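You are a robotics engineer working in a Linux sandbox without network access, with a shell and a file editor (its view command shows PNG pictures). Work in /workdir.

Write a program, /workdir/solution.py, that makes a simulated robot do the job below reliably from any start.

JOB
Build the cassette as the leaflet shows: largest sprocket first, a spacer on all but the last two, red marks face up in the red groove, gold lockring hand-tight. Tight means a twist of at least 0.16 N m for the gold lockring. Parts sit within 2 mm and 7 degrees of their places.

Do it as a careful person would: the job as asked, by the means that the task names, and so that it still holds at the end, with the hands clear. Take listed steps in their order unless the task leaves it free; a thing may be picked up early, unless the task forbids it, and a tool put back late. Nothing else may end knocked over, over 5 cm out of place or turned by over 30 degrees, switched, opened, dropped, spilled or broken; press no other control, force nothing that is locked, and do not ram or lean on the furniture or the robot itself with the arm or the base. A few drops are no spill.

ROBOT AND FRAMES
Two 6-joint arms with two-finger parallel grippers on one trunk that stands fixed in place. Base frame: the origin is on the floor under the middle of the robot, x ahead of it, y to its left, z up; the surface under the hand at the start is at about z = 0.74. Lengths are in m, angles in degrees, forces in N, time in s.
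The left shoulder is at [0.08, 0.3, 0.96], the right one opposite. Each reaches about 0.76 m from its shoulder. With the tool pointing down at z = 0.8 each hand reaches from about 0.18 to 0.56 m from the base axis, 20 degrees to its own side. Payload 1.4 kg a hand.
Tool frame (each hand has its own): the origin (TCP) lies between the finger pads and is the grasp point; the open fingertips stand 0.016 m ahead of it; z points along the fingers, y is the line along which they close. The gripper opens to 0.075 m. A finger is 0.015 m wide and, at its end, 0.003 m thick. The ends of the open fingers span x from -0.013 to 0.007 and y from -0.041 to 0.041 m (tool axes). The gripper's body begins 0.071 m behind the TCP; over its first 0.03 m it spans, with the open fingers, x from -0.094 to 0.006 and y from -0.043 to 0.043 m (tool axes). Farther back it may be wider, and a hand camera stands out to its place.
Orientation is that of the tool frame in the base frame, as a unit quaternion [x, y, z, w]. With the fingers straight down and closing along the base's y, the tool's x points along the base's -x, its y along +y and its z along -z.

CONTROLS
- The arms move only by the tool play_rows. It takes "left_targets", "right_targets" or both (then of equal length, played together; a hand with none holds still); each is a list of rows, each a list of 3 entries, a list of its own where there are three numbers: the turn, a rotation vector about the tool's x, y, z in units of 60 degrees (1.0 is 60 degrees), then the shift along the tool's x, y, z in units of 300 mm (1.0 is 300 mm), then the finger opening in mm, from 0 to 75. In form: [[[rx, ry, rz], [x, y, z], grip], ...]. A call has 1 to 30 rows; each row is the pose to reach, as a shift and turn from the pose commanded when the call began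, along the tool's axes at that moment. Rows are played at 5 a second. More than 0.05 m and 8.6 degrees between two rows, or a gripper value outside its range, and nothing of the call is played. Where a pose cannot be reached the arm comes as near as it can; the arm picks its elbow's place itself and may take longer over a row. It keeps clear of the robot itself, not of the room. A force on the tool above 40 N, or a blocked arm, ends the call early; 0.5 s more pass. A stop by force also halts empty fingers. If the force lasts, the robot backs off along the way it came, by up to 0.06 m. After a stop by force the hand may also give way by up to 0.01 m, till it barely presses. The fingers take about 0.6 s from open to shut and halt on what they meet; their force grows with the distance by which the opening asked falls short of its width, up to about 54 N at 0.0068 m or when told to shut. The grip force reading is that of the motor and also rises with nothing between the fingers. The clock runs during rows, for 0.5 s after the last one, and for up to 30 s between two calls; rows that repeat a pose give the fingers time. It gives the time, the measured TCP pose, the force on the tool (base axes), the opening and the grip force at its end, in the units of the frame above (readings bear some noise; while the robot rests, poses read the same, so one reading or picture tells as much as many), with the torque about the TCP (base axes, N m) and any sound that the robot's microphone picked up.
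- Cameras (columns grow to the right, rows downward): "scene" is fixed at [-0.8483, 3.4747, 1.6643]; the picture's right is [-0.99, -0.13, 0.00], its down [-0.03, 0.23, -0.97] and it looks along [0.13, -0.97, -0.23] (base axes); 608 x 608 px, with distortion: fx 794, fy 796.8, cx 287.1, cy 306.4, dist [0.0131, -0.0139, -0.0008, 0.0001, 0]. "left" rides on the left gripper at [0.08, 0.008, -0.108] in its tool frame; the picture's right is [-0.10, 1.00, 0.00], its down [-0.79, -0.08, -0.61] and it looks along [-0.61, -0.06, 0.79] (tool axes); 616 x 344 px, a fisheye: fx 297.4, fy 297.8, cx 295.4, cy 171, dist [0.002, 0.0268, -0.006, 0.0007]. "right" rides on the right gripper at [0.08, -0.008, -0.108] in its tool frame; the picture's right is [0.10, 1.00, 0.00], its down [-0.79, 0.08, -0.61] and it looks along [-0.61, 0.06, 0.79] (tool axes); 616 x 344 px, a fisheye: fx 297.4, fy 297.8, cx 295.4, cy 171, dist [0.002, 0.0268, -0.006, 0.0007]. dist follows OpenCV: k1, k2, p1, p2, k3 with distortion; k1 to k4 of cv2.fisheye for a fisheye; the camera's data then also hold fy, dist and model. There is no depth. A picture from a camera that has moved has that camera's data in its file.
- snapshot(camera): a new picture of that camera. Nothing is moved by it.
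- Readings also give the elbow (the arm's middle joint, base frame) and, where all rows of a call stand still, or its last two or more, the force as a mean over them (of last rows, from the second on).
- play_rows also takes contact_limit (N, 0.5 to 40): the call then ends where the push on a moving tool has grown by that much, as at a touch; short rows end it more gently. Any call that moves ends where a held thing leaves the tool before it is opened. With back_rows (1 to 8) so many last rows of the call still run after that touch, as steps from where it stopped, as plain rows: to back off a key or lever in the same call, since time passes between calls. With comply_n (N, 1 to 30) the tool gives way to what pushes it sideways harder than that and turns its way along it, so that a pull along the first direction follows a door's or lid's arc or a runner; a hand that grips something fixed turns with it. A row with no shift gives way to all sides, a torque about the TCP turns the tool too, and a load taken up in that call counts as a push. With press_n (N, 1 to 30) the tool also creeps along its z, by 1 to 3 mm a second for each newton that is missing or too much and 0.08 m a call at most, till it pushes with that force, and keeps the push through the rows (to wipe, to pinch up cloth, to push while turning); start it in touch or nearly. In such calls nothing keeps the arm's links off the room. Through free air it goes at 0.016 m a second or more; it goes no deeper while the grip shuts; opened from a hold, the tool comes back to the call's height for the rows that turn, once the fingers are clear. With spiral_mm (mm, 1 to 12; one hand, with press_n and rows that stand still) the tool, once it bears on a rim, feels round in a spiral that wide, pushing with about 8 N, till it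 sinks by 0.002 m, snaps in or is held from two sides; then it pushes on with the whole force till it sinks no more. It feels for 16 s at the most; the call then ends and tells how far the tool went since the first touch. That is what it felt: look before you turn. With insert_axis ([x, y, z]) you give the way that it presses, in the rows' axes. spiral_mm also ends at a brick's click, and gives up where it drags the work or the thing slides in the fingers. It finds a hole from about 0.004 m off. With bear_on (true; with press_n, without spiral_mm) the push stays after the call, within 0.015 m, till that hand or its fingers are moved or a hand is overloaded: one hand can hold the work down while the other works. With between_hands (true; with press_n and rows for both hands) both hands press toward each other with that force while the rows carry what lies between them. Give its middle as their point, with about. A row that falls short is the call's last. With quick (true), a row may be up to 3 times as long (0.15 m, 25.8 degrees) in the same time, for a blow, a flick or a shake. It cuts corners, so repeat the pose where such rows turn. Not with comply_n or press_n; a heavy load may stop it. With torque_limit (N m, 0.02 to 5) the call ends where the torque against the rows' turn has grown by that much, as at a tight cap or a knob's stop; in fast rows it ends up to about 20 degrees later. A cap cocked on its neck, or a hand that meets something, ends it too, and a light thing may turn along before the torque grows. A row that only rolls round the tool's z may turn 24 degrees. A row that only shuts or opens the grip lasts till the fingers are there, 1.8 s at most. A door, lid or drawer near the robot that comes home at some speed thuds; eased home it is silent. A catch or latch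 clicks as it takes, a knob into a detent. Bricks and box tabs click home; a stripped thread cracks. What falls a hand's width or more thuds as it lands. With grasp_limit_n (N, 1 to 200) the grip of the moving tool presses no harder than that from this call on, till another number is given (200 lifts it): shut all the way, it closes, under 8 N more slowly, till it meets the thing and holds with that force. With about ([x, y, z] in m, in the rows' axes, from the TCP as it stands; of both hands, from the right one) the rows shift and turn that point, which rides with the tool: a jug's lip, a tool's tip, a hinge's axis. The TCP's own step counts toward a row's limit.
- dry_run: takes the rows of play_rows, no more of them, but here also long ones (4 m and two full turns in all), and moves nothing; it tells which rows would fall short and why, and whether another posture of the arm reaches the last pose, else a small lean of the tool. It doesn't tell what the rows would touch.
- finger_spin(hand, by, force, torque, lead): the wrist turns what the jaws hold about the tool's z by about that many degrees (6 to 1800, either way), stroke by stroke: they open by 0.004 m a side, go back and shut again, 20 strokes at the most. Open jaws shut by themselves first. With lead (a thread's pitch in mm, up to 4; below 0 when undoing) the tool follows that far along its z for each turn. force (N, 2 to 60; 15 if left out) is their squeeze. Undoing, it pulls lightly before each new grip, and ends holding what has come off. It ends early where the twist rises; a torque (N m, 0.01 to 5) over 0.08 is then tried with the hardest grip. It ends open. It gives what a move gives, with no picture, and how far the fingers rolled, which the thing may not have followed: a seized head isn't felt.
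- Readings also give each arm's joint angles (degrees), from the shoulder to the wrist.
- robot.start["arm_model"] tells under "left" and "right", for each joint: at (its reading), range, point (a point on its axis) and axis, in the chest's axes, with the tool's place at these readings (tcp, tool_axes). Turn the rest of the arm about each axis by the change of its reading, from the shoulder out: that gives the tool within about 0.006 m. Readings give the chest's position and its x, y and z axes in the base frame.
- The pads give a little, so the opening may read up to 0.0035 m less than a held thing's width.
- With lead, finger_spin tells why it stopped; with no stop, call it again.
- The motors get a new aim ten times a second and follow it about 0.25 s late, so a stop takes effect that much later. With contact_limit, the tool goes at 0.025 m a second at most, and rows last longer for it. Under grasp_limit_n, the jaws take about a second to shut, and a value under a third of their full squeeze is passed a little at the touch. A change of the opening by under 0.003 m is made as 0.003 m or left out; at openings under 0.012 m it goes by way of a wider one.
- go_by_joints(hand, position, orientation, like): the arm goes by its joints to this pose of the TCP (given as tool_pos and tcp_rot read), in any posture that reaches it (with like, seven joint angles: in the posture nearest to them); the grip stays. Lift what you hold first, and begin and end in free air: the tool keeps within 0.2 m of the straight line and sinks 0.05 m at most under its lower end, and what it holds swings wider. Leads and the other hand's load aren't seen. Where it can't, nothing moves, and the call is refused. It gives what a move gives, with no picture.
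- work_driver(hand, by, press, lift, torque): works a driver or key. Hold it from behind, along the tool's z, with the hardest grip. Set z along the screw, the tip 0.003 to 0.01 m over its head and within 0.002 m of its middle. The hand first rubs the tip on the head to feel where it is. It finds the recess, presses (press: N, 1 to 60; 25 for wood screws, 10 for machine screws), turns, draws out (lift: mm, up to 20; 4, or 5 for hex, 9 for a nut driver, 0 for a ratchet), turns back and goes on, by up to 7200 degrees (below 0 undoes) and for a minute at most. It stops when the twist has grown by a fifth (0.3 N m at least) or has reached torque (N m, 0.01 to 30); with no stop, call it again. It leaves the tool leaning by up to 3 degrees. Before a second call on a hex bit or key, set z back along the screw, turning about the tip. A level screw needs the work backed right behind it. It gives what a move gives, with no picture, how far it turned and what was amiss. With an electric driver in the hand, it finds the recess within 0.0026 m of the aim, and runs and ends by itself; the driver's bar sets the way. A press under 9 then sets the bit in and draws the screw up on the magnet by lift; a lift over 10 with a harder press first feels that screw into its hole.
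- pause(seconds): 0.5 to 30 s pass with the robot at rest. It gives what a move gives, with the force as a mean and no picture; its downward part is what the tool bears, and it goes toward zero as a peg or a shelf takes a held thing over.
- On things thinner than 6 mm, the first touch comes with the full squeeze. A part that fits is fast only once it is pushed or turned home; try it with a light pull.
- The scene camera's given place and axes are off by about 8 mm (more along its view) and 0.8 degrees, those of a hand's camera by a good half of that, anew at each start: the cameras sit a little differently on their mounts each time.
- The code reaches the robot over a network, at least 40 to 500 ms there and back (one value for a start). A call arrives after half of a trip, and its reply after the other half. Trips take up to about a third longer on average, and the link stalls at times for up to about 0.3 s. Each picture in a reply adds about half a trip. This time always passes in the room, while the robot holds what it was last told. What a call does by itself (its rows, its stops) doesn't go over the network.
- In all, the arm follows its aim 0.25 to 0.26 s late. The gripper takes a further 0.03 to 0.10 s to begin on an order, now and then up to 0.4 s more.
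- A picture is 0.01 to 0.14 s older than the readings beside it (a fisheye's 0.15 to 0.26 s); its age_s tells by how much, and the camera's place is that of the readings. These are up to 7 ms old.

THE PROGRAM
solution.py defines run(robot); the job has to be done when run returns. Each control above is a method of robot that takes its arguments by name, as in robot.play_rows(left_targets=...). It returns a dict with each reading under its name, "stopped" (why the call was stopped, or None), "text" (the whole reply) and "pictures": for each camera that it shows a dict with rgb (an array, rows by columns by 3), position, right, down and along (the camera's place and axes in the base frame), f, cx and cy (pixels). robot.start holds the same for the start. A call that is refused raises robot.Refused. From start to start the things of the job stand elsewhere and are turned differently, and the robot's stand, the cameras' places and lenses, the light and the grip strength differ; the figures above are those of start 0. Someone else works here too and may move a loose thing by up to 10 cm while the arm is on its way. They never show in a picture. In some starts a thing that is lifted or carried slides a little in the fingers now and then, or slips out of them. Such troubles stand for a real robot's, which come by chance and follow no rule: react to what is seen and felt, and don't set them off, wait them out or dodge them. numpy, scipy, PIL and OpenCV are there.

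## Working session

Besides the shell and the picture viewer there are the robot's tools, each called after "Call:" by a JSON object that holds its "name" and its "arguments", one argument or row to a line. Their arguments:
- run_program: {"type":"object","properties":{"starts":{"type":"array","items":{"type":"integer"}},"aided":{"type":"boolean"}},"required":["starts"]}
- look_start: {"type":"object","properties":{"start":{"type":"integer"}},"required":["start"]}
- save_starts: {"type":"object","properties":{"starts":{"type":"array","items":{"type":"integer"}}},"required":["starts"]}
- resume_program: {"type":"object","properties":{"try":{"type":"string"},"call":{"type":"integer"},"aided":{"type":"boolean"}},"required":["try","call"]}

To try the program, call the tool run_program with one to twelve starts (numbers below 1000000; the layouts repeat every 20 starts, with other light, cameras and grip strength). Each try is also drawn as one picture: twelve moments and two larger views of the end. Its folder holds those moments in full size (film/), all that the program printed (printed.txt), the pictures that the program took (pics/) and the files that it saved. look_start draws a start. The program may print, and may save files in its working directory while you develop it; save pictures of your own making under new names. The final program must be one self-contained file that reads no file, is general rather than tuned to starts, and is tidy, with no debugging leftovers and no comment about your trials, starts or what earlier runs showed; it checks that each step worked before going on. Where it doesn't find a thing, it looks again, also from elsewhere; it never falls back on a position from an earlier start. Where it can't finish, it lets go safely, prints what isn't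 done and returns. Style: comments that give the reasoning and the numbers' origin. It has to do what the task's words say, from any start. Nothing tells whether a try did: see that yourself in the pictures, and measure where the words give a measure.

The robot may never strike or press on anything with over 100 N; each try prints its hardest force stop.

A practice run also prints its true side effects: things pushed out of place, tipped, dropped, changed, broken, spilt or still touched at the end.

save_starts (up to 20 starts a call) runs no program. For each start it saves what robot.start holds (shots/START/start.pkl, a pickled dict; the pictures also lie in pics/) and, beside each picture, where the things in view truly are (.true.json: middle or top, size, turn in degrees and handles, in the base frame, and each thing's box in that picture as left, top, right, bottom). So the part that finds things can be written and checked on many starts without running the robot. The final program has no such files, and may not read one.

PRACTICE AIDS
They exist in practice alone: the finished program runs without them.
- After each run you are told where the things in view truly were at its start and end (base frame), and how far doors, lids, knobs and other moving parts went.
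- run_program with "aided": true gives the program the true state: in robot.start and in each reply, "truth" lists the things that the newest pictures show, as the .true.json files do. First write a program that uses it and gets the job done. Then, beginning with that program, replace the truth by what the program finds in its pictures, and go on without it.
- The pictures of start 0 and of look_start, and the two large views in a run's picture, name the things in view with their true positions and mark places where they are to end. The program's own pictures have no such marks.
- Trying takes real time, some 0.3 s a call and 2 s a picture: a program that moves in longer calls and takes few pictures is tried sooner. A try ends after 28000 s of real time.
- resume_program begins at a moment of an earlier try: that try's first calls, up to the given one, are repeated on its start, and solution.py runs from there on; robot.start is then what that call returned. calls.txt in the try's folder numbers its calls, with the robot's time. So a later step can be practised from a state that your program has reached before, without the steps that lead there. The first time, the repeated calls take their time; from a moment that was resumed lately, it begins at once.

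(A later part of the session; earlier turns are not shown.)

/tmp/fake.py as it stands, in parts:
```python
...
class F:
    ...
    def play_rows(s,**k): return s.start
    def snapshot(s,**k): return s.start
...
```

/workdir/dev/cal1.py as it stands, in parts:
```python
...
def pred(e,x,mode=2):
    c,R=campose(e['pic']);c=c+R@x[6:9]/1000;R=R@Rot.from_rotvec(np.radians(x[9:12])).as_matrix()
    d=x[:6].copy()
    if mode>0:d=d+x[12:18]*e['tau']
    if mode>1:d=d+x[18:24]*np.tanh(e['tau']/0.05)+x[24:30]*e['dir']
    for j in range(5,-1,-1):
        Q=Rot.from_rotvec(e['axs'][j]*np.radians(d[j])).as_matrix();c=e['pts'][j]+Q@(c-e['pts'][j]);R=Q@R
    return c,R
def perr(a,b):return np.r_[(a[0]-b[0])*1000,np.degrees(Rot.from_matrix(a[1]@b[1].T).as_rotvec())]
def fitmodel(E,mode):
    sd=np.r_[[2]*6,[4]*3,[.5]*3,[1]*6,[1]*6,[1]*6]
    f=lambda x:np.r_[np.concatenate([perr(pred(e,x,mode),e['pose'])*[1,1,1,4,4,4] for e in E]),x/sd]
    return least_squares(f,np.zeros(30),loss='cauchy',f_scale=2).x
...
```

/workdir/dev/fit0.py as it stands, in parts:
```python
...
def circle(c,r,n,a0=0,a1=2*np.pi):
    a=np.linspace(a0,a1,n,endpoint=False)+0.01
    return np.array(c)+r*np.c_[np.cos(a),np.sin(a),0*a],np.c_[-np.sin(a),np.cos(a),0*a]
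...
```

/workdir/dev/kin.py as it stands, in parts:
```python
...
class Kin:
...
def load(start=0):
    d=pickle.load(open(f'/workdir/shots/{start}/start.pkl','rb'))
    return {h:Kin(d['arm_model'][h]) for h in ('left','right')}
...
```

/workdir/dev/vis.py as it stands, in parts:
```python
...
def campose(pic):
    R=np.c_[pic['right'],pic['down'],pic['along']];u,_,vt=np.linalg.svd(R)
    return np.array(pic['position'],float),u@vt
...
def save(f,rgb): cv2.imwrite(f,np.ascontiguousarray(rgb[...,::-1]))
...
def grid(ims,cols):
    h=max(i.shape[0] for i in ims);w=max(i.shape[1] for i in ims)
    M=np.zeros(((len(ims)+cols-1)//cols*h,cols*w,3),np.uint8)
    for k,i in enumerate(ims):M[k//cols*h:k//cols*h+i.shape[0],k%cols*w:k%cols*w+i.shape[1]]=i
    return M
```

View /workdir/view/a.png

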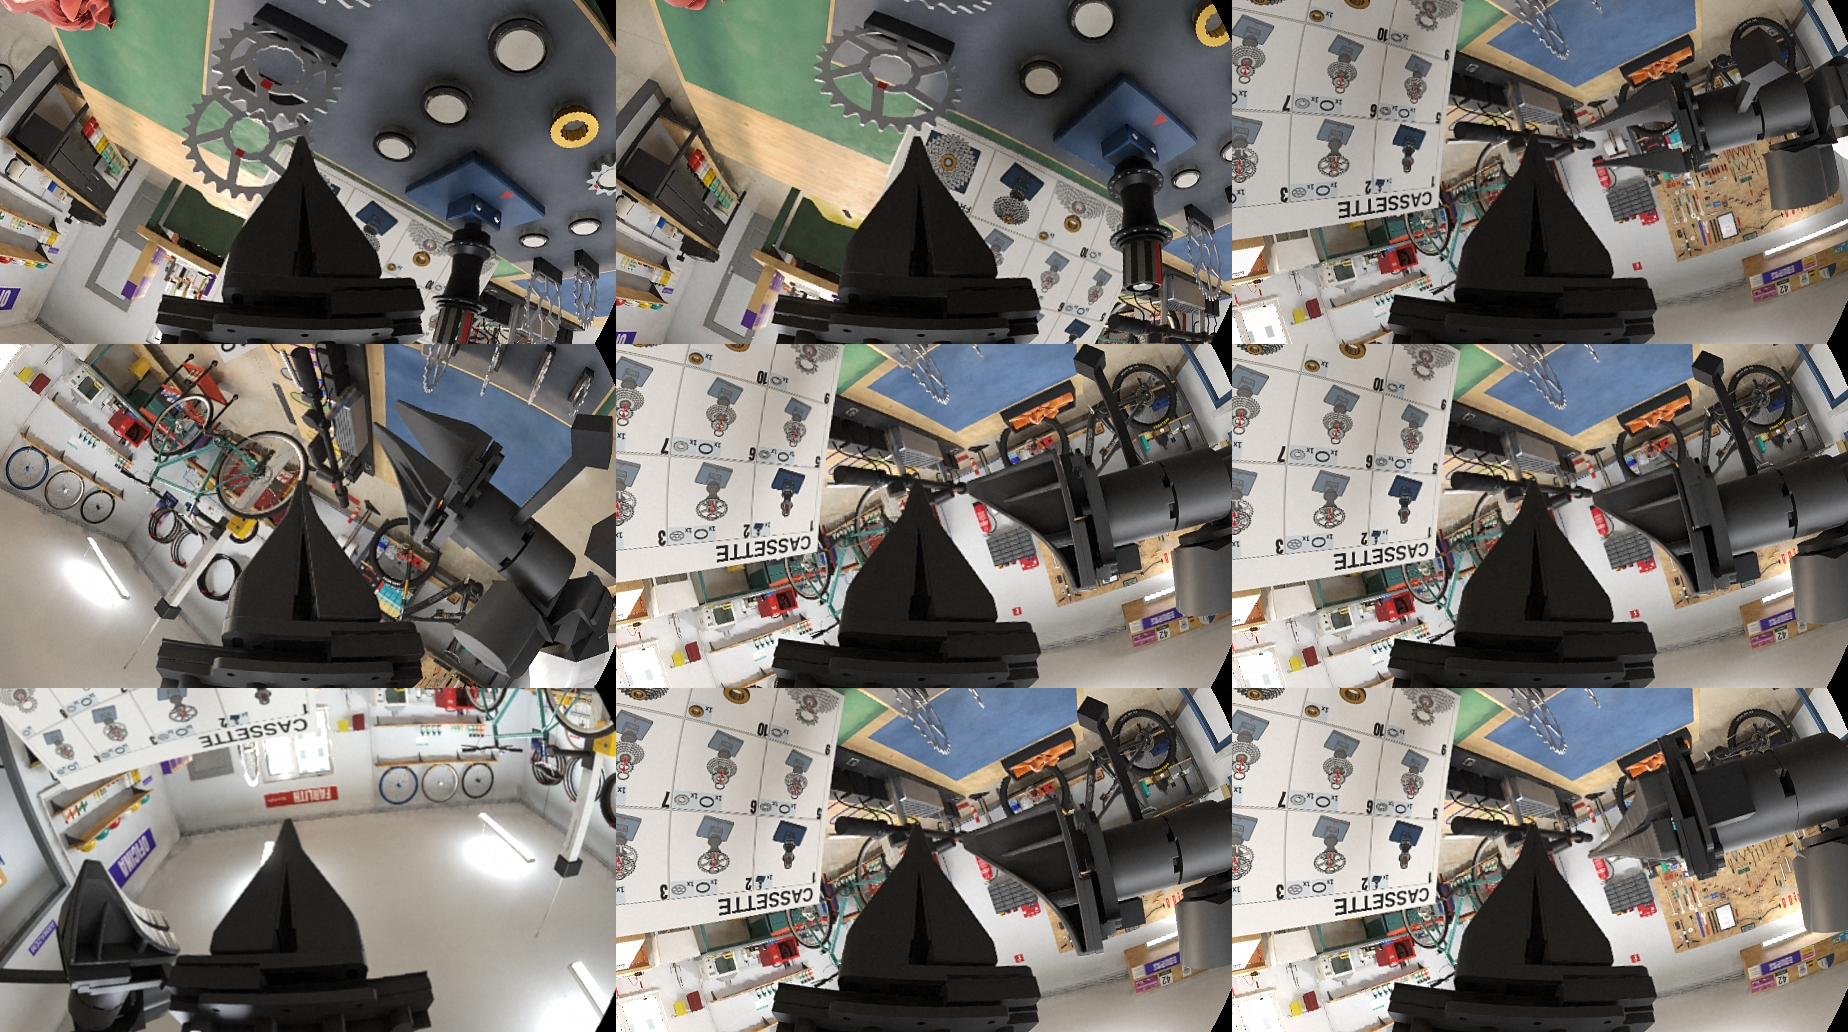

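```bash
cd /workdir; cat > /tmp/st.py <<'E'
import sys;sys.path.insert(0,'/workdir/dev')
from cal1 import *
np.set_printoptions(suppress=True,linewidth=200)
D=pickle.load(open('/tmp/008_start5.pkl','rb'))
E=[e for e in D['log'] if e['h']=='left'];ER=[e for e in E if e['tag']=='rand'];ES=[e for e in E if e['tag']=='step']
x=fitmodel(ER,2);print(x.reshape(-1,6).round(2))
K=Kin(D['start']['arm_model']['left'])
r0=None
for e in ES:
    r=perr(e['pose'],pred(e,x,0))
    if r0 is None:r0=r;p0=np.array(e['read']['left_tool_pos']);c0=e['cmd'][0]
    q=np.array(e['read']['left_joint angles'])
    print(((e['cmd'][0]-c0)*1000).round(0),((np.array(e['read']['left_tool_pos'])-p0)*1000).round(1),(r-r0).round(1),(e['q']-q)[K.idx].round(2),e['read']['left_contact_force'],e['n'])
E
timeout 300 python /tmp/st.py
```

```text
[[ 0.6  -0.07  0.07 -0.52  2.09  2.53]
 [-2.09 -2.38  0.16 -0.11  0.4   0.21]
 [-0.   -0.01 -0.06  0.62 -0.1   0.02]
 [-0.   -0.02  0.02  0.18  0.05  0.49]
 [-0.17 -0.   -0.05  0.05 -0.07  0.07]]
[0. 0. 0.] [0. 0. 0.] [0. 0. 0. 0. 0. 0.] [ 0.16  0.35  0.05 -0.    0.16  0.  ] [-0.1, -0.3, 0.1] 117
[1. 0. 0.] [0.7 0.4 0. ] [-0.8 -0.2 -0.5 -0.1 -0.1 -0. ] [ 0.14  0.41 -0.1   0.08  0.14  0.  ] [0.1, 0.1, 0.3] 116
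[2. 0. 0.] [ 1.3  0.4 -0.5] [-1.3 -0.7 -0.5 -0.1 -0.2 -0.1] [ 0.12  0.28 -0.15  0.16  0.12  0.  ] [0.7, 0.1, 0.3] 121
[3. 0. 0.] [ 1.7  0.6 -1.2] [-1.1 -0.9 -0.2 -0.  -0.1 -0.1] [-0.    0.24 -0.2   0.25 -0.    0.  ] [-0.6, -0.1, 1.1] 113
[4. 0. 0.] [ 1.9  0.7 -1.1] [ 0.1  7.5 -1.7 -1.2 -0.  -0.9] [-0.12  0.31 -0.35  0.33 -0.13  0.  ] [-0.5, 0.7, 0.8] 155
[3. 0. 0.] [ 1.5  0.4 -1. ] [ 0.2  7.6 -1.6 -1.2 -0.  -0.9] [-0.    0.24 -0.2   0.25 -0.1   0.  ] [-0.2, 0.0, 0.4] 156
[2. 0. 0.] [ 1.6  0.4 -1.1] [-0.7 -0.9  0.  -0.   0.  -0. ] [ 0.12  0.18 -0.05  0.16  0.12  0.  ] [-0.1, 0.2, 0.7] 118
[1. 0. 0.] [ 1.1 -0.1 -1.1] [-0.5 -0.4 -0.2 -0.  -0.   0. ] [0.14 0.11 0.1  0.08 0.14 0.  ] [0.8, -0.3, -0.1] 122
[0. 0. 0.] [ 0.4 -0.2 -1.6] [-0.2 -0.2 -0.   0.  -0.   0.1] [0.16 0.05 0.15 0.1  0.26 0.  ] [0.5, -0.3, -0.4] 118
[-1.  0.  0.] [-0.5  0.1 -2. ] [-0.1  0.1  0.2 -0.   0.  -0. ] [0.19 0.08 0.   0.11 0.29 0.  ] [0.5, 0.8, -0.5] 122
[-2.  0.  0.] [-1.3 -0.2 -2.4] [ 1.3  8.5 -1.6 -1.1  0.  -0.9] [ 0.21 -0.09  0.15  0.03  0.31  0.  ] [1.1, 0.3, -0.5] 168
[-1.  0.  0.] [-1.5 -0.2 -2.4] [ 0.9  6.4 -1.7 -0.9 -0.1 -0.8] [ 0.09 -0.02  0.    0.11  0.19  0.  ] [0.6, -2.0, -0.2] 124
[0. 0. 0.] [-0.9  0.2 -2.5] [ 0.6  8.2 -1.8 -1.2 -0.  -0.9] [ 0.06  0.05 -0.15  0.2   0.16  0.  ] [0.3, 0.7, -0.3] 162
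[0. 1. 0.] [-0.5  0.7 -2.3] [ 0.4  8.1 -1.7 -1.2 -0.  -0.9] [ 0.08 -0.05  0.08  0.07  0.08  0.  ] [0.3, -0.7, -0.2] 160
[0. 2. 0.] [-0.4  1.2 -2.5] [-0.8 -0.6  0.1 -0.   0.  -0.1] [ 0.   -0.15  0.2   0.04 -0.    0.  ] [0.7, -1.1, -0.3] 125
[0. 3. 0.] [-0.3  2.3 -3.1] [ 5.7  5.  -0.3 -0.8  0.6 -1.2] [ 0.02 -0.15  0.23 -0.08  0.02  0.  ] [1.2, -1.2, -1.2] 124
[0. 4. 0.] [-1.8  3.4 -4.7] [ 7.7  3.8  2.2 -0.6  1.5 -1.1] [-0.16 -0.25  0.05  0.09 -0.17  0.  ] [-0.4, -0.1, -0.2] 142
[0. 3. 0.] [-1.6  3.6 -4.7] [ 7.9  3.8  2.2 -0.6  1.5 -1.2] [ 0.02 -0.15 -0.27  0.22 -0.08  0.  ] [0.4, -0.6, 0.2] 136
[0. 2. 0.] [-1.7  2.8 -4.1] [ 0.1  4.7 -1.6 -0.8 -0.1 -0.7] [ 0.   -0.05 -0.3   0.34 -0.    0.  ] [0.3, -0.3, -0.1] 118
[0. 1. 0.] [-0.6  1.6 -2.8] [ 7.6  4.1  1.6 -0.7  1.3 -1. ] [ 0.08 -0.05 -0.22  0.37  0.08  0.  ] [0.2, 0.5, 0.1] 136
[0. 0. 0.] [-0.8  0.5 -1.8] [-0.6 -0.3 -0.3 -0.  -0.1 -0.1] [ 0.16  0.05 -0.15  0.5   0.16  0.  ] [-0.3, 0.9, 0.9] 121
[ 0. -1.  0.] [-0.6 -0.9 -0.7] [-0.7 -0.3 -0.4 -0.1 -0.1  0. ] [ 0.05  0.14 -0.17  0.52  0.14  0.  ] [1.4, -2.3, -1.4] 122
[ 0. -2.  0.] [-0.5 -1.  -1.1] [ 0.7  7.6 -1.7 -1.1 -0.1 -0.8] [ 0.13  0.24 -0.4   0.65  0.22  0.  ] [-1.0, -0.1, 0.1] 140
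[ 0. -1.  0.] [-0.5 -1.1 -1.1] [-0.6  0.3 -0.6 -0.1 -0.2 -0. ] [ 0.05  0.14 -0.07  0.52  0.14  0.  ] [-0.6, 0.8, 0.2] 118
[0. 0. 0.] [-0.6 -0.7 -1.2] [-0.2 -0.  -0.1 -0.  -0.  -0.1] [0.06 0.05 0.05 0.4  0.06 0.  ] [-0.2, -0.2, 0.1] 120
[0. 0. 1.] [-0.3 -0.2 -1.5] [-0.5  0.2 -0.1 -0.  -0.  -0.2] [ 0.06 -0.15  0.06  0.49  0.16  0.  ] [0.3, -0.9, -0.1] 116
[0. 0. 2.] [-0.6 -0.4 -1.5] [ 0.2  5.1 -1.6 -0.8 -0.1 -0.7] [ 0.06 -0.25  0.07  0.58  0.06  0.  ] [-0.1, -1.2, -1.0] 124
[0. 0. 3.] [-0.3 -0.1 -1.9] [ 0.5  7.8 -1.8 -1.2 -0.  -0.9] [ 0.06 -0.55  0.08  0.67  0.16  0.  ] [0.0, 0.0, -0.5] 163
[0. 0. 4.] [-0.4 -0.6 -0.9] [-0.4  0.1 -0.4 -0.  -0.1 -0.1] [ 0.06 -0.55  0.08  0.76  0.06  0.  ] [-0.4, -0.6, 0.0] 123
[0. 0. 3.] [-0.2 -0.4 -0.9] [-0.3 -0.3  0.1  0.   0.  -0.1] [ 0.06 -0.35  0.08  0.57  0.16  0.  ] [0.4, -0.3, 0.7] 115
[0. 0. 2.] [-0.2 -0.4 -0.9] [-1.5  0.5 -1.5 -0.1 -0.4 -0.2] [ 0.06 -0.15  0.07  0.38  0.16  0.  ] [0.5, 1.0, -0.4] 129
[0. 0. 1.] [-0.5 -0.7 -1. ] [-0.3  0.  -0.2  0.  -0.1 -0.1] [0.06 0.05 0.06 0.19 0.06 0.  ] [-0.9, 0.4, 0.8] 119
[0. 0. 0.] [-0.2 -0.3 -1. ] [-0.6 -0.3 -0.1 -0.  -0.  -0.1] [ 0.06  0.25  0.05 -0.    0.16  0.  ] [0.5, -0.6, 0.8] 117
[ 0.  0. -1.] [-0.6 -0.6 -1.2] [ 0.6  5.  -1.2 -0.7 -0.1 -0.6] [ 0.06  0.34  0.04 -0.09  0.06  0.  ] [0.2, -0.1, 0.3] 115
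[ 0.  0. -2.] [-0.6 -0.3 -3. ] [-0.2 -0.5  0.4  0.   0.1 -0.1] [ 0.06  0.24  0.03 -0.08  0.06  0.  ] [0.1, -0.4, 0.4] 122
[ 0.  0. -1.] [-0.8 -0.3 -3. ] [-0.5 -0.7 -0.  -0.   0.  -0. ] [ 0.06  0.04 -0.06  0.21  0.06  0.  ] [-0.2, -0.1, 0.5] 121
[0. 0. 0.] [-0.6 -0.2 -2.8] [-0.3 -0.6  0.1  0.   0.1 -0.1] [ 0.06 -0.15  0.05  0.3   0.06  0.  ] [-0.2, 0.3, 0.8] 117
```

```bash
mkdir -p /workdir/src; cd /workdir/src; cat > a_base.py <<'E'
import cv2
import numpy as np
from scipy.optimize import least_squares
from scipy.spatial.transform import Rotation

# ---------------------------------------------------------------------------
# Poses: 4 x 4 matrices, lengths in mm, angles in degrees
# ---------------------------------------------------------------------------

UP = np.array([0.0, 0.0, 1.0])


class Trouble(Exception):
    """A step did not work; the text says what was seen or felt."""


def unit(vector):
    vector = np.asarray(vector, float)
    return vector / np.linalg.norm(vector, axis=-1, keepdims=True)


def pose(place=(0, 0, 0), turn=(0, 0, 0)):
    """Pose from a place and a rotation vector."""
    result = np.eye(4)
    result[:3, :3] = cv2.Rodrigues(np.radians(np.asarray(turn, float)))[0]
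    result[:3, 3] = place
    return result


def frame(place, z_axis, x_hint):
    """Pose with the given z axis and its x axis as near to the hint as can be."""
    z_axis = unit(z_axis)
    x_axis = unit(x_hint - z_axis * (z_axis @ x_hint))
    result = pose(place)
    result[:3, :3] = np.c_[x_axis, np.cross(z_axis, x_axis), z_axis]
    return result


def placed(where, points):
    return np.asarray(points, float) @ where[:3, :3].T + where[:3, 3]


def moved(where, shift=(0, 0, 0), turn=(0, 0, 0), about=None):
    """The pose turned about a point (its own origin if none) and shifted, in base axes."""
    about = where[:3, 3] if about is None else np.asarray(about, float)
    return pose(about + shift, turn) @ pose(-about) @ where


def difference(goal, now):
    """Shift and rotation vector, in base axes, that take `now` to `goal`."""
    turn = Rotation.from_matrix(goal[:3, :3] @ now[:3, :3].T).as_rotvec(degrees=True)
    return np.r_[goal[:3, 3] - now[:3, 3], turn]


def level(azimuth):
    """Level unit vector(s) at an azimuth."""
    angle = np.radians(azimuth)
    return np.stack([np.cos(angle), np.sin(angle), 0 * angle], -1)


def azimuth(vector):
    return np.degrees(np.arctan2(vector[1], vector[0]))


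def wrapped(angle, period=360):
    return (angle + period / 2) % period - period / 2


norm = np.linalg.norm
inverse = np.linalg.inv
E
cat > /tmp/b.py <<'E'
import sys;sys.path.insert(0,'/workdir/dev')
from vis import *
ims=[]
for s in (13,5):
    D=pickle.load(open(f'/workdir/runs/008_start{s}/log.pkl','rb'))
    E=[e for e in D['log'] if e['tag']=='rand']
    ims+=[E[i]['pic']['rgb'] for i in (0,5,10,24,30,36)]
    p=E[0]['pic'];print({k:v for k,v in p.items() if k!='rgb'})
    for e in (E[0],E[5],E[30]):
        h=e['h'];R=Rot.from_quat(e['read'][h+'_tcp_rot']).as_matrix();t=np.array(e['read'][h+'_tool_pos']);c,Rc=campose(e['pic']);print((R.T@(c-t)*1000).round(2),(R.T@Rc).round(4).tolist())
save('/workdir/view/a.png',grid(ims,3))
E
python /tmp/b.py
```

```text
{'position': array([0.5952, 0.202 , 0.9737]), 'right': array([ 0.8036, -0.4477,  0.3924]), 'down': array([-0.4285,  0.0227,  0.9033]), 'along': array([-0.4133, -0.894 , -0.1735]), 'f': 297.4, 'cx': 295.4, 'cy': 171.0, 'fy': 297.8, 'dist': array([ 0.002 ,  0.0268, -0.006 ,  0.0007]), 'model': 'fisheye', 'age_s': 0.162}
[  80.12    7.18 -108.  ] [[-0.096, -0.7865, -0.6101], [0.9954, -0.0754, -0.0595], [0.0008, -0.613, 0.7901]]
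[  80.2     7.54 -108.43] [[-0.0958, -0.7878, -0.6084], [0.9954, -0.0754, -0.0591], [0.0007, -0.6113, 0.7914]]
[  78.8    -8.07 -108.91] [[0.0973, -0.7872, -0.609], [0.9953, 0.0763, 0.0604], [-0.0011, -0.612, 0.7909]]
{'position': array([0.4022, 0.2173, 1.0366]), 'right': array([0.5173, 0.0581, 0.8539]), 'down': array([-0.6146, -0.6691,  0.4179]), 'along': array([ 0.5956, -0.7408, -0.3105]), 'f': 297.4, 'cx': 295.4, 'cy': 171.0, 'fy': 297.8, 'dist': array([ 0.002 ,  0.0268, -0.006 ,  0.0007]), 'model': 'fisheye', 'age_s': 0.245}
[  79.73    6.96 -108.4 ] [[-0.097, -0.7861, -0.6104], [0.9953, -0.0781, -0.0576], [-0.0023, -0.6131, 0.79]]
[  80.22    7.05 -106.73] [[-0.0975, -0.7863, -0.6101], [0.9952, -0.078, -0.0584], [-0.0017, -0.6129, 0.7901]]
[  79.33   -8.14 -109.4 ] [[0.0981, -0.7886, -0.607], [0.9952, 0.0781, 0.0594], [0.0006, -0.6099, 0.7925]]
```

View /workdir/view/a.png

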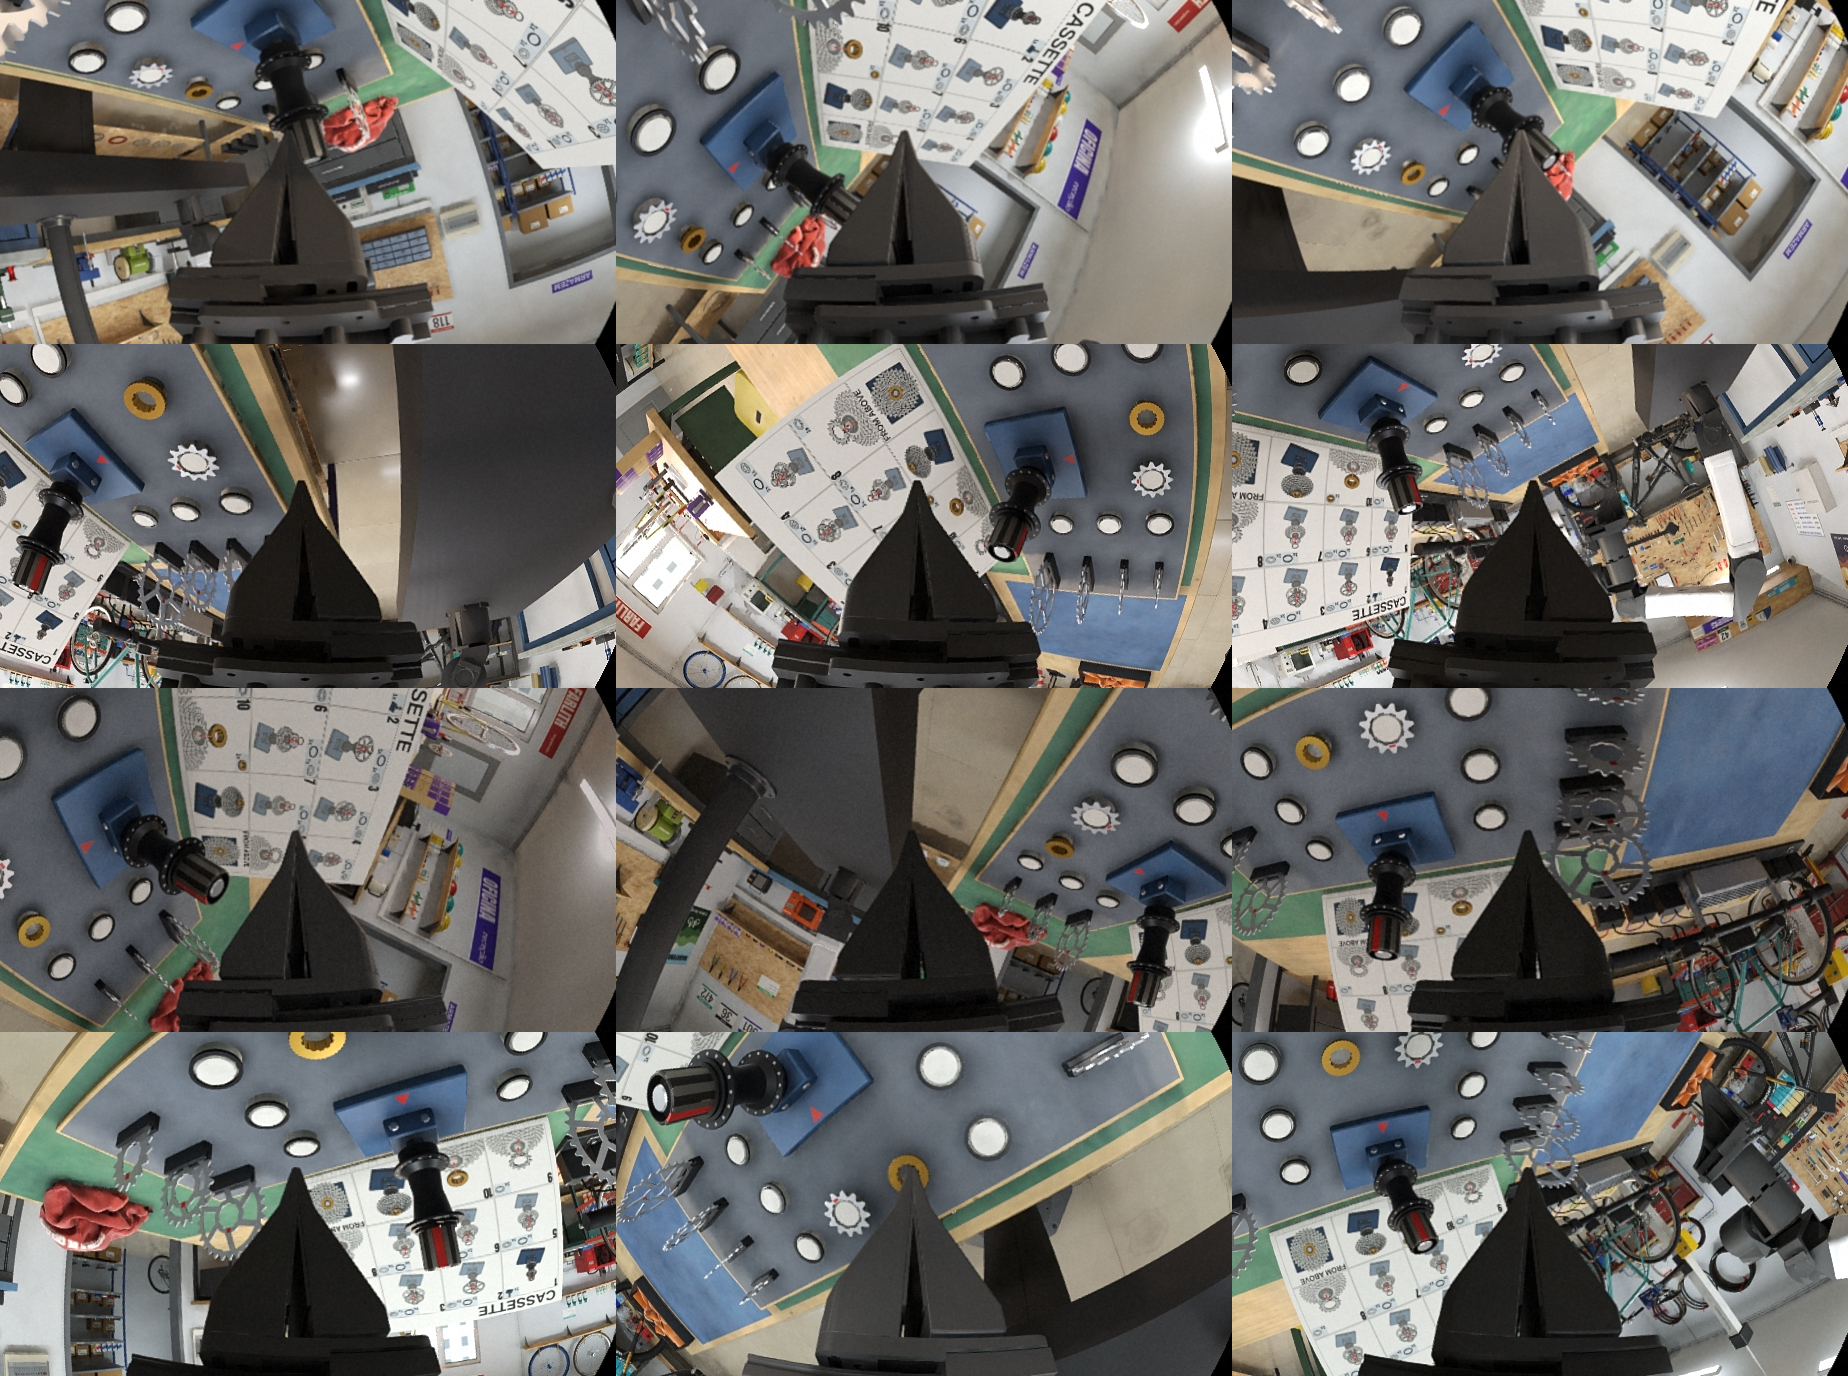

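```bash
cd /workdir/src; cat > b_arm.py <<'E'


# ---------------------------------------------------------------------------
# One arm: its model, and motion that makes up for the joints' friction
# ---------------------------------------------------------------------------

# How far each joint stays behind its command when it comes to rest after a
# move up or down (command less reading, read off the robot). The values are
# only a first guess: every move measures them anew.
LAG_UP = np.array([0.15, 0.35, 0.15, 0.3, 0.25, 0.25])
LAG_DOWN = np.array([-0.1, -0.25, -0.3, -0.3, -0.2, -0.2])
# play_rows allows 50 mm and 8.6 degrees a row, and 30 rows a call.
ROW_MM, ROW_DEGREES, ROWS = 40, 7.5, 30
OPEN = 75
HAND_CENTRE = (-35, 0, -90)     # about where the hand's weight acts, tool axes


class Arm:
    """Joint angles are always in terms of the readings; `true` poses are where
    the hand really is, going by the errors that the survey has measured."""

    def __init__(self, robot, side):
        self.robot, self.side = robot, side
        self.outward = 1 if side == "left" else -1
        model = robot.start["arm_model"][side]
        limits = np.array(model["range"], float)
        self.real = limits[:, 1] > limits[:, 0]          # the list holds one dummy joint
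        self.low, self.high = limits[self.real].T
        # The elbow is straight at 14 degrees; short of that the hand can still be steered.
        self.low[2] = 19
        chest = 1000 * np.array(robot.start["chest position"])
        self.rest = np.array(model["at"], float)[self.real]
        self.points = 1000 * np.array(model["point"])[self.real] + chest
        self.axes = unit(np.array(model["axis"])[self.real])
        self.cross = np.cross(np.eye(3), self.axes[:, None])
        tool_axes = np.array(model["tool_axes"])
        self.rest_tool = frame(1000 * np.array(model["tcp"]) + chest, tool_axes[2], tool_axes[0])
        self.offset = np.zeros(6)       # true less read joint angles
        self.play = np.zeros(6)         # slack that the hand's weight takes up
        self.focal = 1.0                # true over given focal length
        self.lag = {1: LAG_UP.copy(), -1: LAG_DOWN.copy()}
        self.grip = OPEN
        self.read(robot.start)
        self.given_mount = inverse(self.tool(self.joints)) @ camera_pose(robot.start["pictures"][side])
        self.mount = self.given_mount.copy()
        self.command = self.joints.copy()
        self.command_known = False

    # --- model

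    def links(self, joints):
        """How each link has moved from the model's posture; takes stacks of postures."""
        angle = np.radians(joints - self.rest)[..., None, None]
        turns = np.eye(3) + np.sin(angle) * self.cross + (1 - np.cos(angle)) * self.cross @ self.cross
        links = np.zeros(turns.shape[:-2] + (4, 4))
        links[..., :3, :3], links[..., 3, 3] = turns, 1
        links[..., :3, 3] = self.points - (turns @ self.points[:, :, None])[..., 0]
        for i in range(1, 6):
            links[..., i, :, :] = links[..., i - 1, :, :] @ links[..., i, :, :]
        return links

    def tool(self, joints):
        return self.links(joints)[..., 5, :, :] @ self.rest_tool

    def hinges(self, joints):
        """Points on the joints' axes, the axes, and the tool's pose."""
        links = self.links(joints)
        turns = links[..., :3, :3]
        points = (turns @ self.points[:, :, None])[..., 0] + links[..., :3, 3]
        return points, (turns @ self.axes[:, :, None])[..., 0], links[..., 5, :, :] @ self.rest_tool

    def jacobian(self, joints):
        points, axes, tool = self.hinges(joints)
        return np.vstack([np.radians(np.cross(axes, tool[:3, 3] - points)).T, axes.T]), tool

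    def weight_side(self, joints):
        """For each joint, -1 to 1: the side of its slack on which the hand's weight lays it."""
        points, axes, tool = self.hinges(joints)
        centre = tool[..., None, :3, :3] @ np.array(HAND_CENTRE, float) + tool[..., None, :3, 3]
        lever = (np.cross(centre - points, -UP) * axes).sum(-1)
        return np.tanh(lever / 5)

    def errors(self, joints):
        return self.offset + self.play * self.weight_side(joints)

    def true(self, joints=None):
        joints = self.joints if joints is None else joints
        return self.tool(joints + self.errors(joints))

    def solve(self, goal, seed=None, margin=1.5):
        """Joint readings that truly put the tool at the goal; None if out of reach."""
        joints = np.array(self.joints if seed is None else seed, float)
        weights = np.array([1, 1, 1, 3, 3, 3.0])          # a degree counts as 3 mm
        for _ in range(60):
            jacobian, tool = self.jacobian(joints + self.errors(joints))
            miss = difference(goal, tool) * weights
            if norm(miss) < 0.01:
                return joints
            jacobian *= weights[:, None]
            step = np.linalg.solve(jacobian.T @ jacobian + 1e-3 * norm(miss) * np.eye(6), jacobian.T @ miss)
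            joints = np.clip(joints + step * min(1, 20 / abs(step).max()), self.low + margin, self.high - margin)
        return None

    # --- readings

    def read(self, reply):
        """Take in a reply. The joints read to 0.1 degrees, a millimetre at the
        hand, so they are refined with the tool's place, which reads to 0.1 mm."""
        side = self.side
        rough = np.array(reply[side + "_joint angles"], float)[self.real]
        jacobian, tool = self.jacobian(rough)
        miss = 1000 * np.array(reply[side + "_tool_pos"]) - tool[:3, 3]
        shifts = jacobian[:3]
        self.joints = rough + shifts.T @ np.linalg.solve(shifts @ shifts.T + 2 * np.eye(3), miss)
        self.opening = 1000 * reply[side + "_opening"]
        self.force = np.array(reply[side + "_contact_force"], float)
        self.torque = np.array(reply[side + "_ft_torque"], float)

    # --- motion

    def synchronise(self):
        """Rows count from the commanded pose, which can't be read. At the start
        and after a stop, an absolute move to where the hand stands fixes it."""
        tool = self.tool(self.joints)
        like = np.zeros(len(self.real))
        like[self.real] = self.joints
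        self.command, self.command_known = self.joints.copy(), True
        self.read(self.robot.go_by_joints(
            hand=self.side, position=(tool[:3, 3] / 1000).tolist(),
            orientation=Rotation.from_matrix(tool[:3, :3]).as_quat().tolist(), like=like.tolist()))

    def play_commands(self, commands, **options):
        """Play joint commands, one to a row. Tells whether all were played."""
        for first in range(0, len(commands), ROWS):
            batch = commands[first:first + ROWS]
            steps = inverse(self.tool(self.command)) @ self.tool(np.array(batch))
            turns = Rotation.from_matrix(steps[:, :3, :3]).as_rotvec(degrees=True)
            rows = [[(turn / 60).tolist(), (step[:3, 3] / 300).tolist(), float(self.grip)]
                    for turn, step in zip(turns, steps)]
            reply = self.robot.play_rows(**{self.side + "_targets": rows}, **options)
            self.read(reply)
            self.command = batch[-1]
            if reply["stopped"]:
                self.command, self.command_known = self.joints.copy(), False
                return False
        return True

    def follow(self, path, speed=ROW_MM, rest=2, **options):
        """Go through the postures at `speed` mm a row, then rest for some rows.

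        Each joint's command leads by the lag for the way that it has to turn, so
        that all joints set off together and end on their marks."""
        if not self.command_known:
            self.synchronise()
        commands, here = [], self.joints
        lead = self.command - self.joints
        ways = np.zeros(6)
        for posture in path:
            change = posture - here
            ways = np.where(abs(change) > 0.015, np.sign(change), ways)
            lead = np.where(ways > 0, self.lag[1], np.where(ways < 0, self.lag[-1], lead))
            tools = self.tool(here + np.linspace(0, 1, 21)[:, None] * change)
            shift = norm(np.diff(tools[:, :3, 3], axis=0), axis=1).max()
            turn = Rotation.from_matrix(tools[1:, :3, :3] @ inverse(tools[:-1, :3, :3])).magnitude().max()
            count = int(20 * max(shift / speed, np.degrees(turn) / ROW_DEGREES * ROW_MM / max(speed, 10))) + 1
            commands += [here + change * k / count + lead for k in range(1, count + 1)]
            here = posture
        if not self.play_commands(commands + commands[-1:] * rest, **options):
            return False
        lag = self.command - self.joints
        for way in (1, -1):
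            # More than about a degree is no friction but a push from outside.
            self.lag[way] = np.where((ways == way) & (abs(lag) < 1.2), lag, self.lag[way])
        return True

    def settle(self, posture, within=0.4, rounds=5):
        """Repeat the move until the readings are within so many mm of the posture."""
        goal = self.tool(posture)
        for _ in range(rounds):
            miss = difference(goal, self.tool(self.joints))
            if norm(miss[:3]) < within and norm(miss[3:]) < max(within, 0.5):
                return True
            self.follow([posture])
        return False

    def line(self, goal):
        """Postures along the straight line to a true pose; None if it leaves the arm's reach."""
        start, path = self.true(), [self.joints]
        way = difference(goal, start)
        count = int(max(norm(way[:3]) / 8, norm(way[3:]) / 4)) + 1
        for k in range(1, count + 1):
            path.append(self.solve(moved(start, way[:3] * k / count, way[3:] * k / count), path[-1], margin=0.7))
            if path[-1] is None:
                return None
        return path[1:]

    def slide(self, goal, speed=8, within=None, **options):
        """Move straight to a true pose."""
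        path = self.line(goal)
        if path is None:
            raise Trouble(f"the {self.side} hand can't reach {goal[:3, 3].round()}")
        if not self.follow(path, speed, **options):
            raise Trouble(f"the {self.side} hand met something at {self.true()[:3, 3].round()}")
        if within:
            self.settle(path[-1], within)

    def set_grip(self, opening, **options):
        self.grip = opening
        self.follow([self.joints], rest=3, **options)

    def look(self):
        return Picture(self, self.robot.snapshot(camera=self.side)["pictures"][self.side])
E
cat > c_pic.py <<'E'


# ---------------------------------------------------------------------------
# Pictures
# ---------------------------------------------------------------------------

def camera_pose(data):
    return frame(1000 * np.array(data["position"]), data["along"], np.array(data["right"]))


class Picture:
    """A fisheye picture, with the camera's place corrected by the arm's known errors."""

    def __init__(self, arm, data):
        self.arm, self.joints = arm, arm.joints.copy()
        self.rgb = data["rgb"].astype(np.float32)
        self.given_focal = np.array([data["f"], data["fy"]])
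        self.centre = np.array([data["cx"], data["cy"]])
        self.bend = np.r_[np.array(data["dist"])[::-1], 1]
        self.read_tool = camera_pose(data) @ inverse(arm.given_mount)
        self.correct()

    def correct(self, slack=0):
        arm = self.arm
        self.focal = self.given_focal * arm.focal
        true = arm.tool(self.joints + arm.errors(self.joints) + slack)
        self.tool = true @ inverse(arm.tool(self.joints)) @ self.read_tool
        self.camera = self.tool @ arm.mount

    def project(self, points):
        """Pixels of points in the base frame (the model of cv2.fisheye)."""
        local = (points - self.camera[:3, 3]) @ self.camera[:3, :3]
        off_axis = np.maximum(norm(local[..., :2], axis=-1, keepdims=True), 1e-9)
        angle = np.arctan2(off_axis, local[..., 2:])
        return self.centre + self.focal * local[..., :2] / off_axis * angle * np.polyval(self.bend, angle ** 2)

    def rays(self, pixels):
        flat = (np.asarray(pixels, float) - self.centre) / self.focal
        angle = bent = np.maximum(norm(flat, axis=-1, keepdims=True), 1e-9)
        for _ in range(6):
            angle = bent / np.polyval(self.bend, angle ** 2)
        return np.concatenate([flat / bent * np.sin(angle), np.cos(angle)], -1) @ self.camera[:3, :3].T

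    def on_level(self, pixels, height):
        """Where the pixels' rays meet a level plane; rays that don't go down end far away."""
        rays, eye = self.rays(pixels), self.camera[:3, 3]
        return eye + rays * (eye[2] - height) / np.maximum(-rays[..., 2:], 1e-3)

    def inside(self, pixels, border=4):
        size = np.array(self.rgb.shape[1::-1])
        return ((pixels >= border) & (pixels < size - border)).all(-1)

    def sample(self, pixels, image=None):
        pixels = pixels.astype(np.float32)
        image = self.rgb if image is None else image
        return cv2.remap(image, pixels[..., 0], pixels[..., 1], cv2.INTER_CUBIC, borderMode=cv2.BORDER_REPLICATE)

    # --- coloured patches

    def redness(self):
        red, green, blue = cv2.split(self.rgb)
        return (red - np.maximum(green, blue) - abs(green - blue)) / (red + 30)

    def goldness(self):
        red, green, blue = cv2.split(self.rgb)
        return np.minimum(red - blue, 2.2 * (green - blue)) / (red + 30)

    def rims(self, mask, least):
        """Outer rims (pixels) of the mask's patches that lie wholly in the picture."""
        found = cv2.findContours(mask.astype(np.uint8), cv2.RETR_LIST, cv2.CHAIN_APPROX_NONE)[0]
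        outer = [rim[:, 0] for rim in found if len(rim) >= least and cv2.contourArea(rim, True) <= 0]
        return [rim for rim in outer if len(rim) < 600 and self.inside(rim, 2).all()]

    def red_spots(self):
        """Middle (pixel) of each small red patch, and the mean colour round it."""
        redness, spots = self.redness(), []
        for rim in self.rims(redness > 0.2, 4):
            (left, top), (right, bottom) = rim.min(0) - 2, rim.max(0) + 3
            if max(right - left, bottom - top) < 45 and redness[top:bottom, left:right].max() > 0.28:
                weight = np.clip(redness[top:bottom, left:right] - 0.08, 0, None) * self.rgb[top:bottom, left:right, 0]
                rows, columns = np.mgrid[top:bottom, left:right]
                middle = np.array([(weight * columns).sum(), (weight * rows).sum()]) / weight.sum()
                around = middle + (rim - middle) + 4 * unit(rim - middle + 1e-6)
                spots.append((middle, np.median(self.sample(around[None])[0], axis=0)))
        return spots

    def round_patches(self, image, levels, height, radius, tolerance, roundness=0.06):
        """Middles (pixels) of patches that, laid on the level plane, are circles of about that radius."""
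        found = []
        for threshold in levels:
            for rim in self.rims(image > threshold, 20):
                flat = self.on_level(rim, height)[:, :2]
                mean = flat.mean(0)
                if abs(norm(flat - mean, axis=1).mean() / radius - 1) > tolerance:
                    continue
                # An ellipse, since the camera's tilt may be known badly.
                middle, sides, angle = cv2.fitEllipse((flat - mean).astype(np.float32))
                local = (flat - mean - middle) @ pose(turn=(0, 0, angle))[:2, :2] / np.maximum(sides, 1e-3) * 2
                error = norm(local, axis=1).std()
                if error < roundness and min(sides) > (1 - 1.3 * tolerance) * max(sides):
                    found.append((error, self.project(np.r_[mean + middle, height])))
        best = []
        for _, pixel in sorted(found, key=lambda entry: entry[0]):
            if all(norm(pixel - other) > 5 for other in best):
                best.append(pixel)
        return best
E
cat > build.sh <<'E'
#!/bin/bash
cd /workdir/src; cat [a-z]_*.py > /workdir/dev/sol.py
E
chmod +x build.sh; ./build.sh
cat > /workdir/dev/dbg.py <<'E'
import sys,pickle,numpy as np,cv2
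sys.path.insert(0,'/workdir/dev')
import sol
from sol import *
np.set_printoptions(suppress=True,linewidth=220,precision=2)
class Still:
    def __init__(s,start):s.start=start
def grid(ims,cols):
    h=max(i.shape[0] for i in ims);w=max(i.shape[1] for i in ims)
    M=np.zeros(((len(ims)+cols-1)//cols*h,cols*w,3),np.uint8)
    for k,i in enumerate(ims):M[k//cols*h:k//cols*h+i.shape[0],k%cols*w:k%cols*w+i.shape[1]]=i
    return M
def show(ims,cols=3,f='/workdir/view/a.png'):
    cv2.imwrite(f,np.ascontiguousarray(grid(ims,cols)[...,::-1]))
def u8(a):return np.ascontiguousarray(np.clip(a,0,255).astype(np.uint8))
def ring(im,uv,col,r=6):cv2.circle(im,tuple(int(round(v)) for v in uv),r,col,1)
def load8(s):
    D=pickle.load(open(f'/workdir/runs/008_start{s}/log.pkl','rb'));R=Still(D['start']);A={h:Arm(R,h) for h in('left','right')};P=[]
    for e in D['log']:
        A[e['h']].read(e['read']);p=Picture(A[e['h']],e['pic']);p.tag=e['tag'];p.cmd=e['q'][A[e['h']].real];P.append(p)
    return A,P
E
cat > /tmp/b.py <<'E'
import sys;sys.path.insert(0,'/workdir/dev')
from dbg import *
import time
ims=[]
for s in (13,5):
    A,P=load8(s);P=[p for p in P if p.tag=='rand']
    for i in (0,5,10,24,30,36):
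        p=P[i];im=u8(p.rgb);t=time.time();g=p.rgb.min(2)
        for uv in p.round_patches(g,range(70,220,20),765.5,15,.3):ring(im,uv,(0,255,0))
        for uv in p.round_patches(g,range(70,220,20),919,8,.3):ring(im,uv,(0,255,255),9)
        for uv in p.round_patches(p.goldness(),(.4,.5,.6),768,20,.3,.08):ring(im,uv,(255,0,255))
        for uv,c in p.red_spots():ring(im,uv,(255,255,0) if c[2]>1.4*c[0] else (255,0,0),8)
        ims.append(im);print(time.time()-t)
show(ims)
E
python /tmp/b.py
```

```text
0.11417198181152344
0.1039726734161377
0.09077620506286621
0.12114572525024414
0.14890789985656738
0.1850285530090332
0.10622167587280273
0.08360505104064941
0.16791915893554688
0.1300513744354248
0.10962700843811035
0.1816096305847168
```

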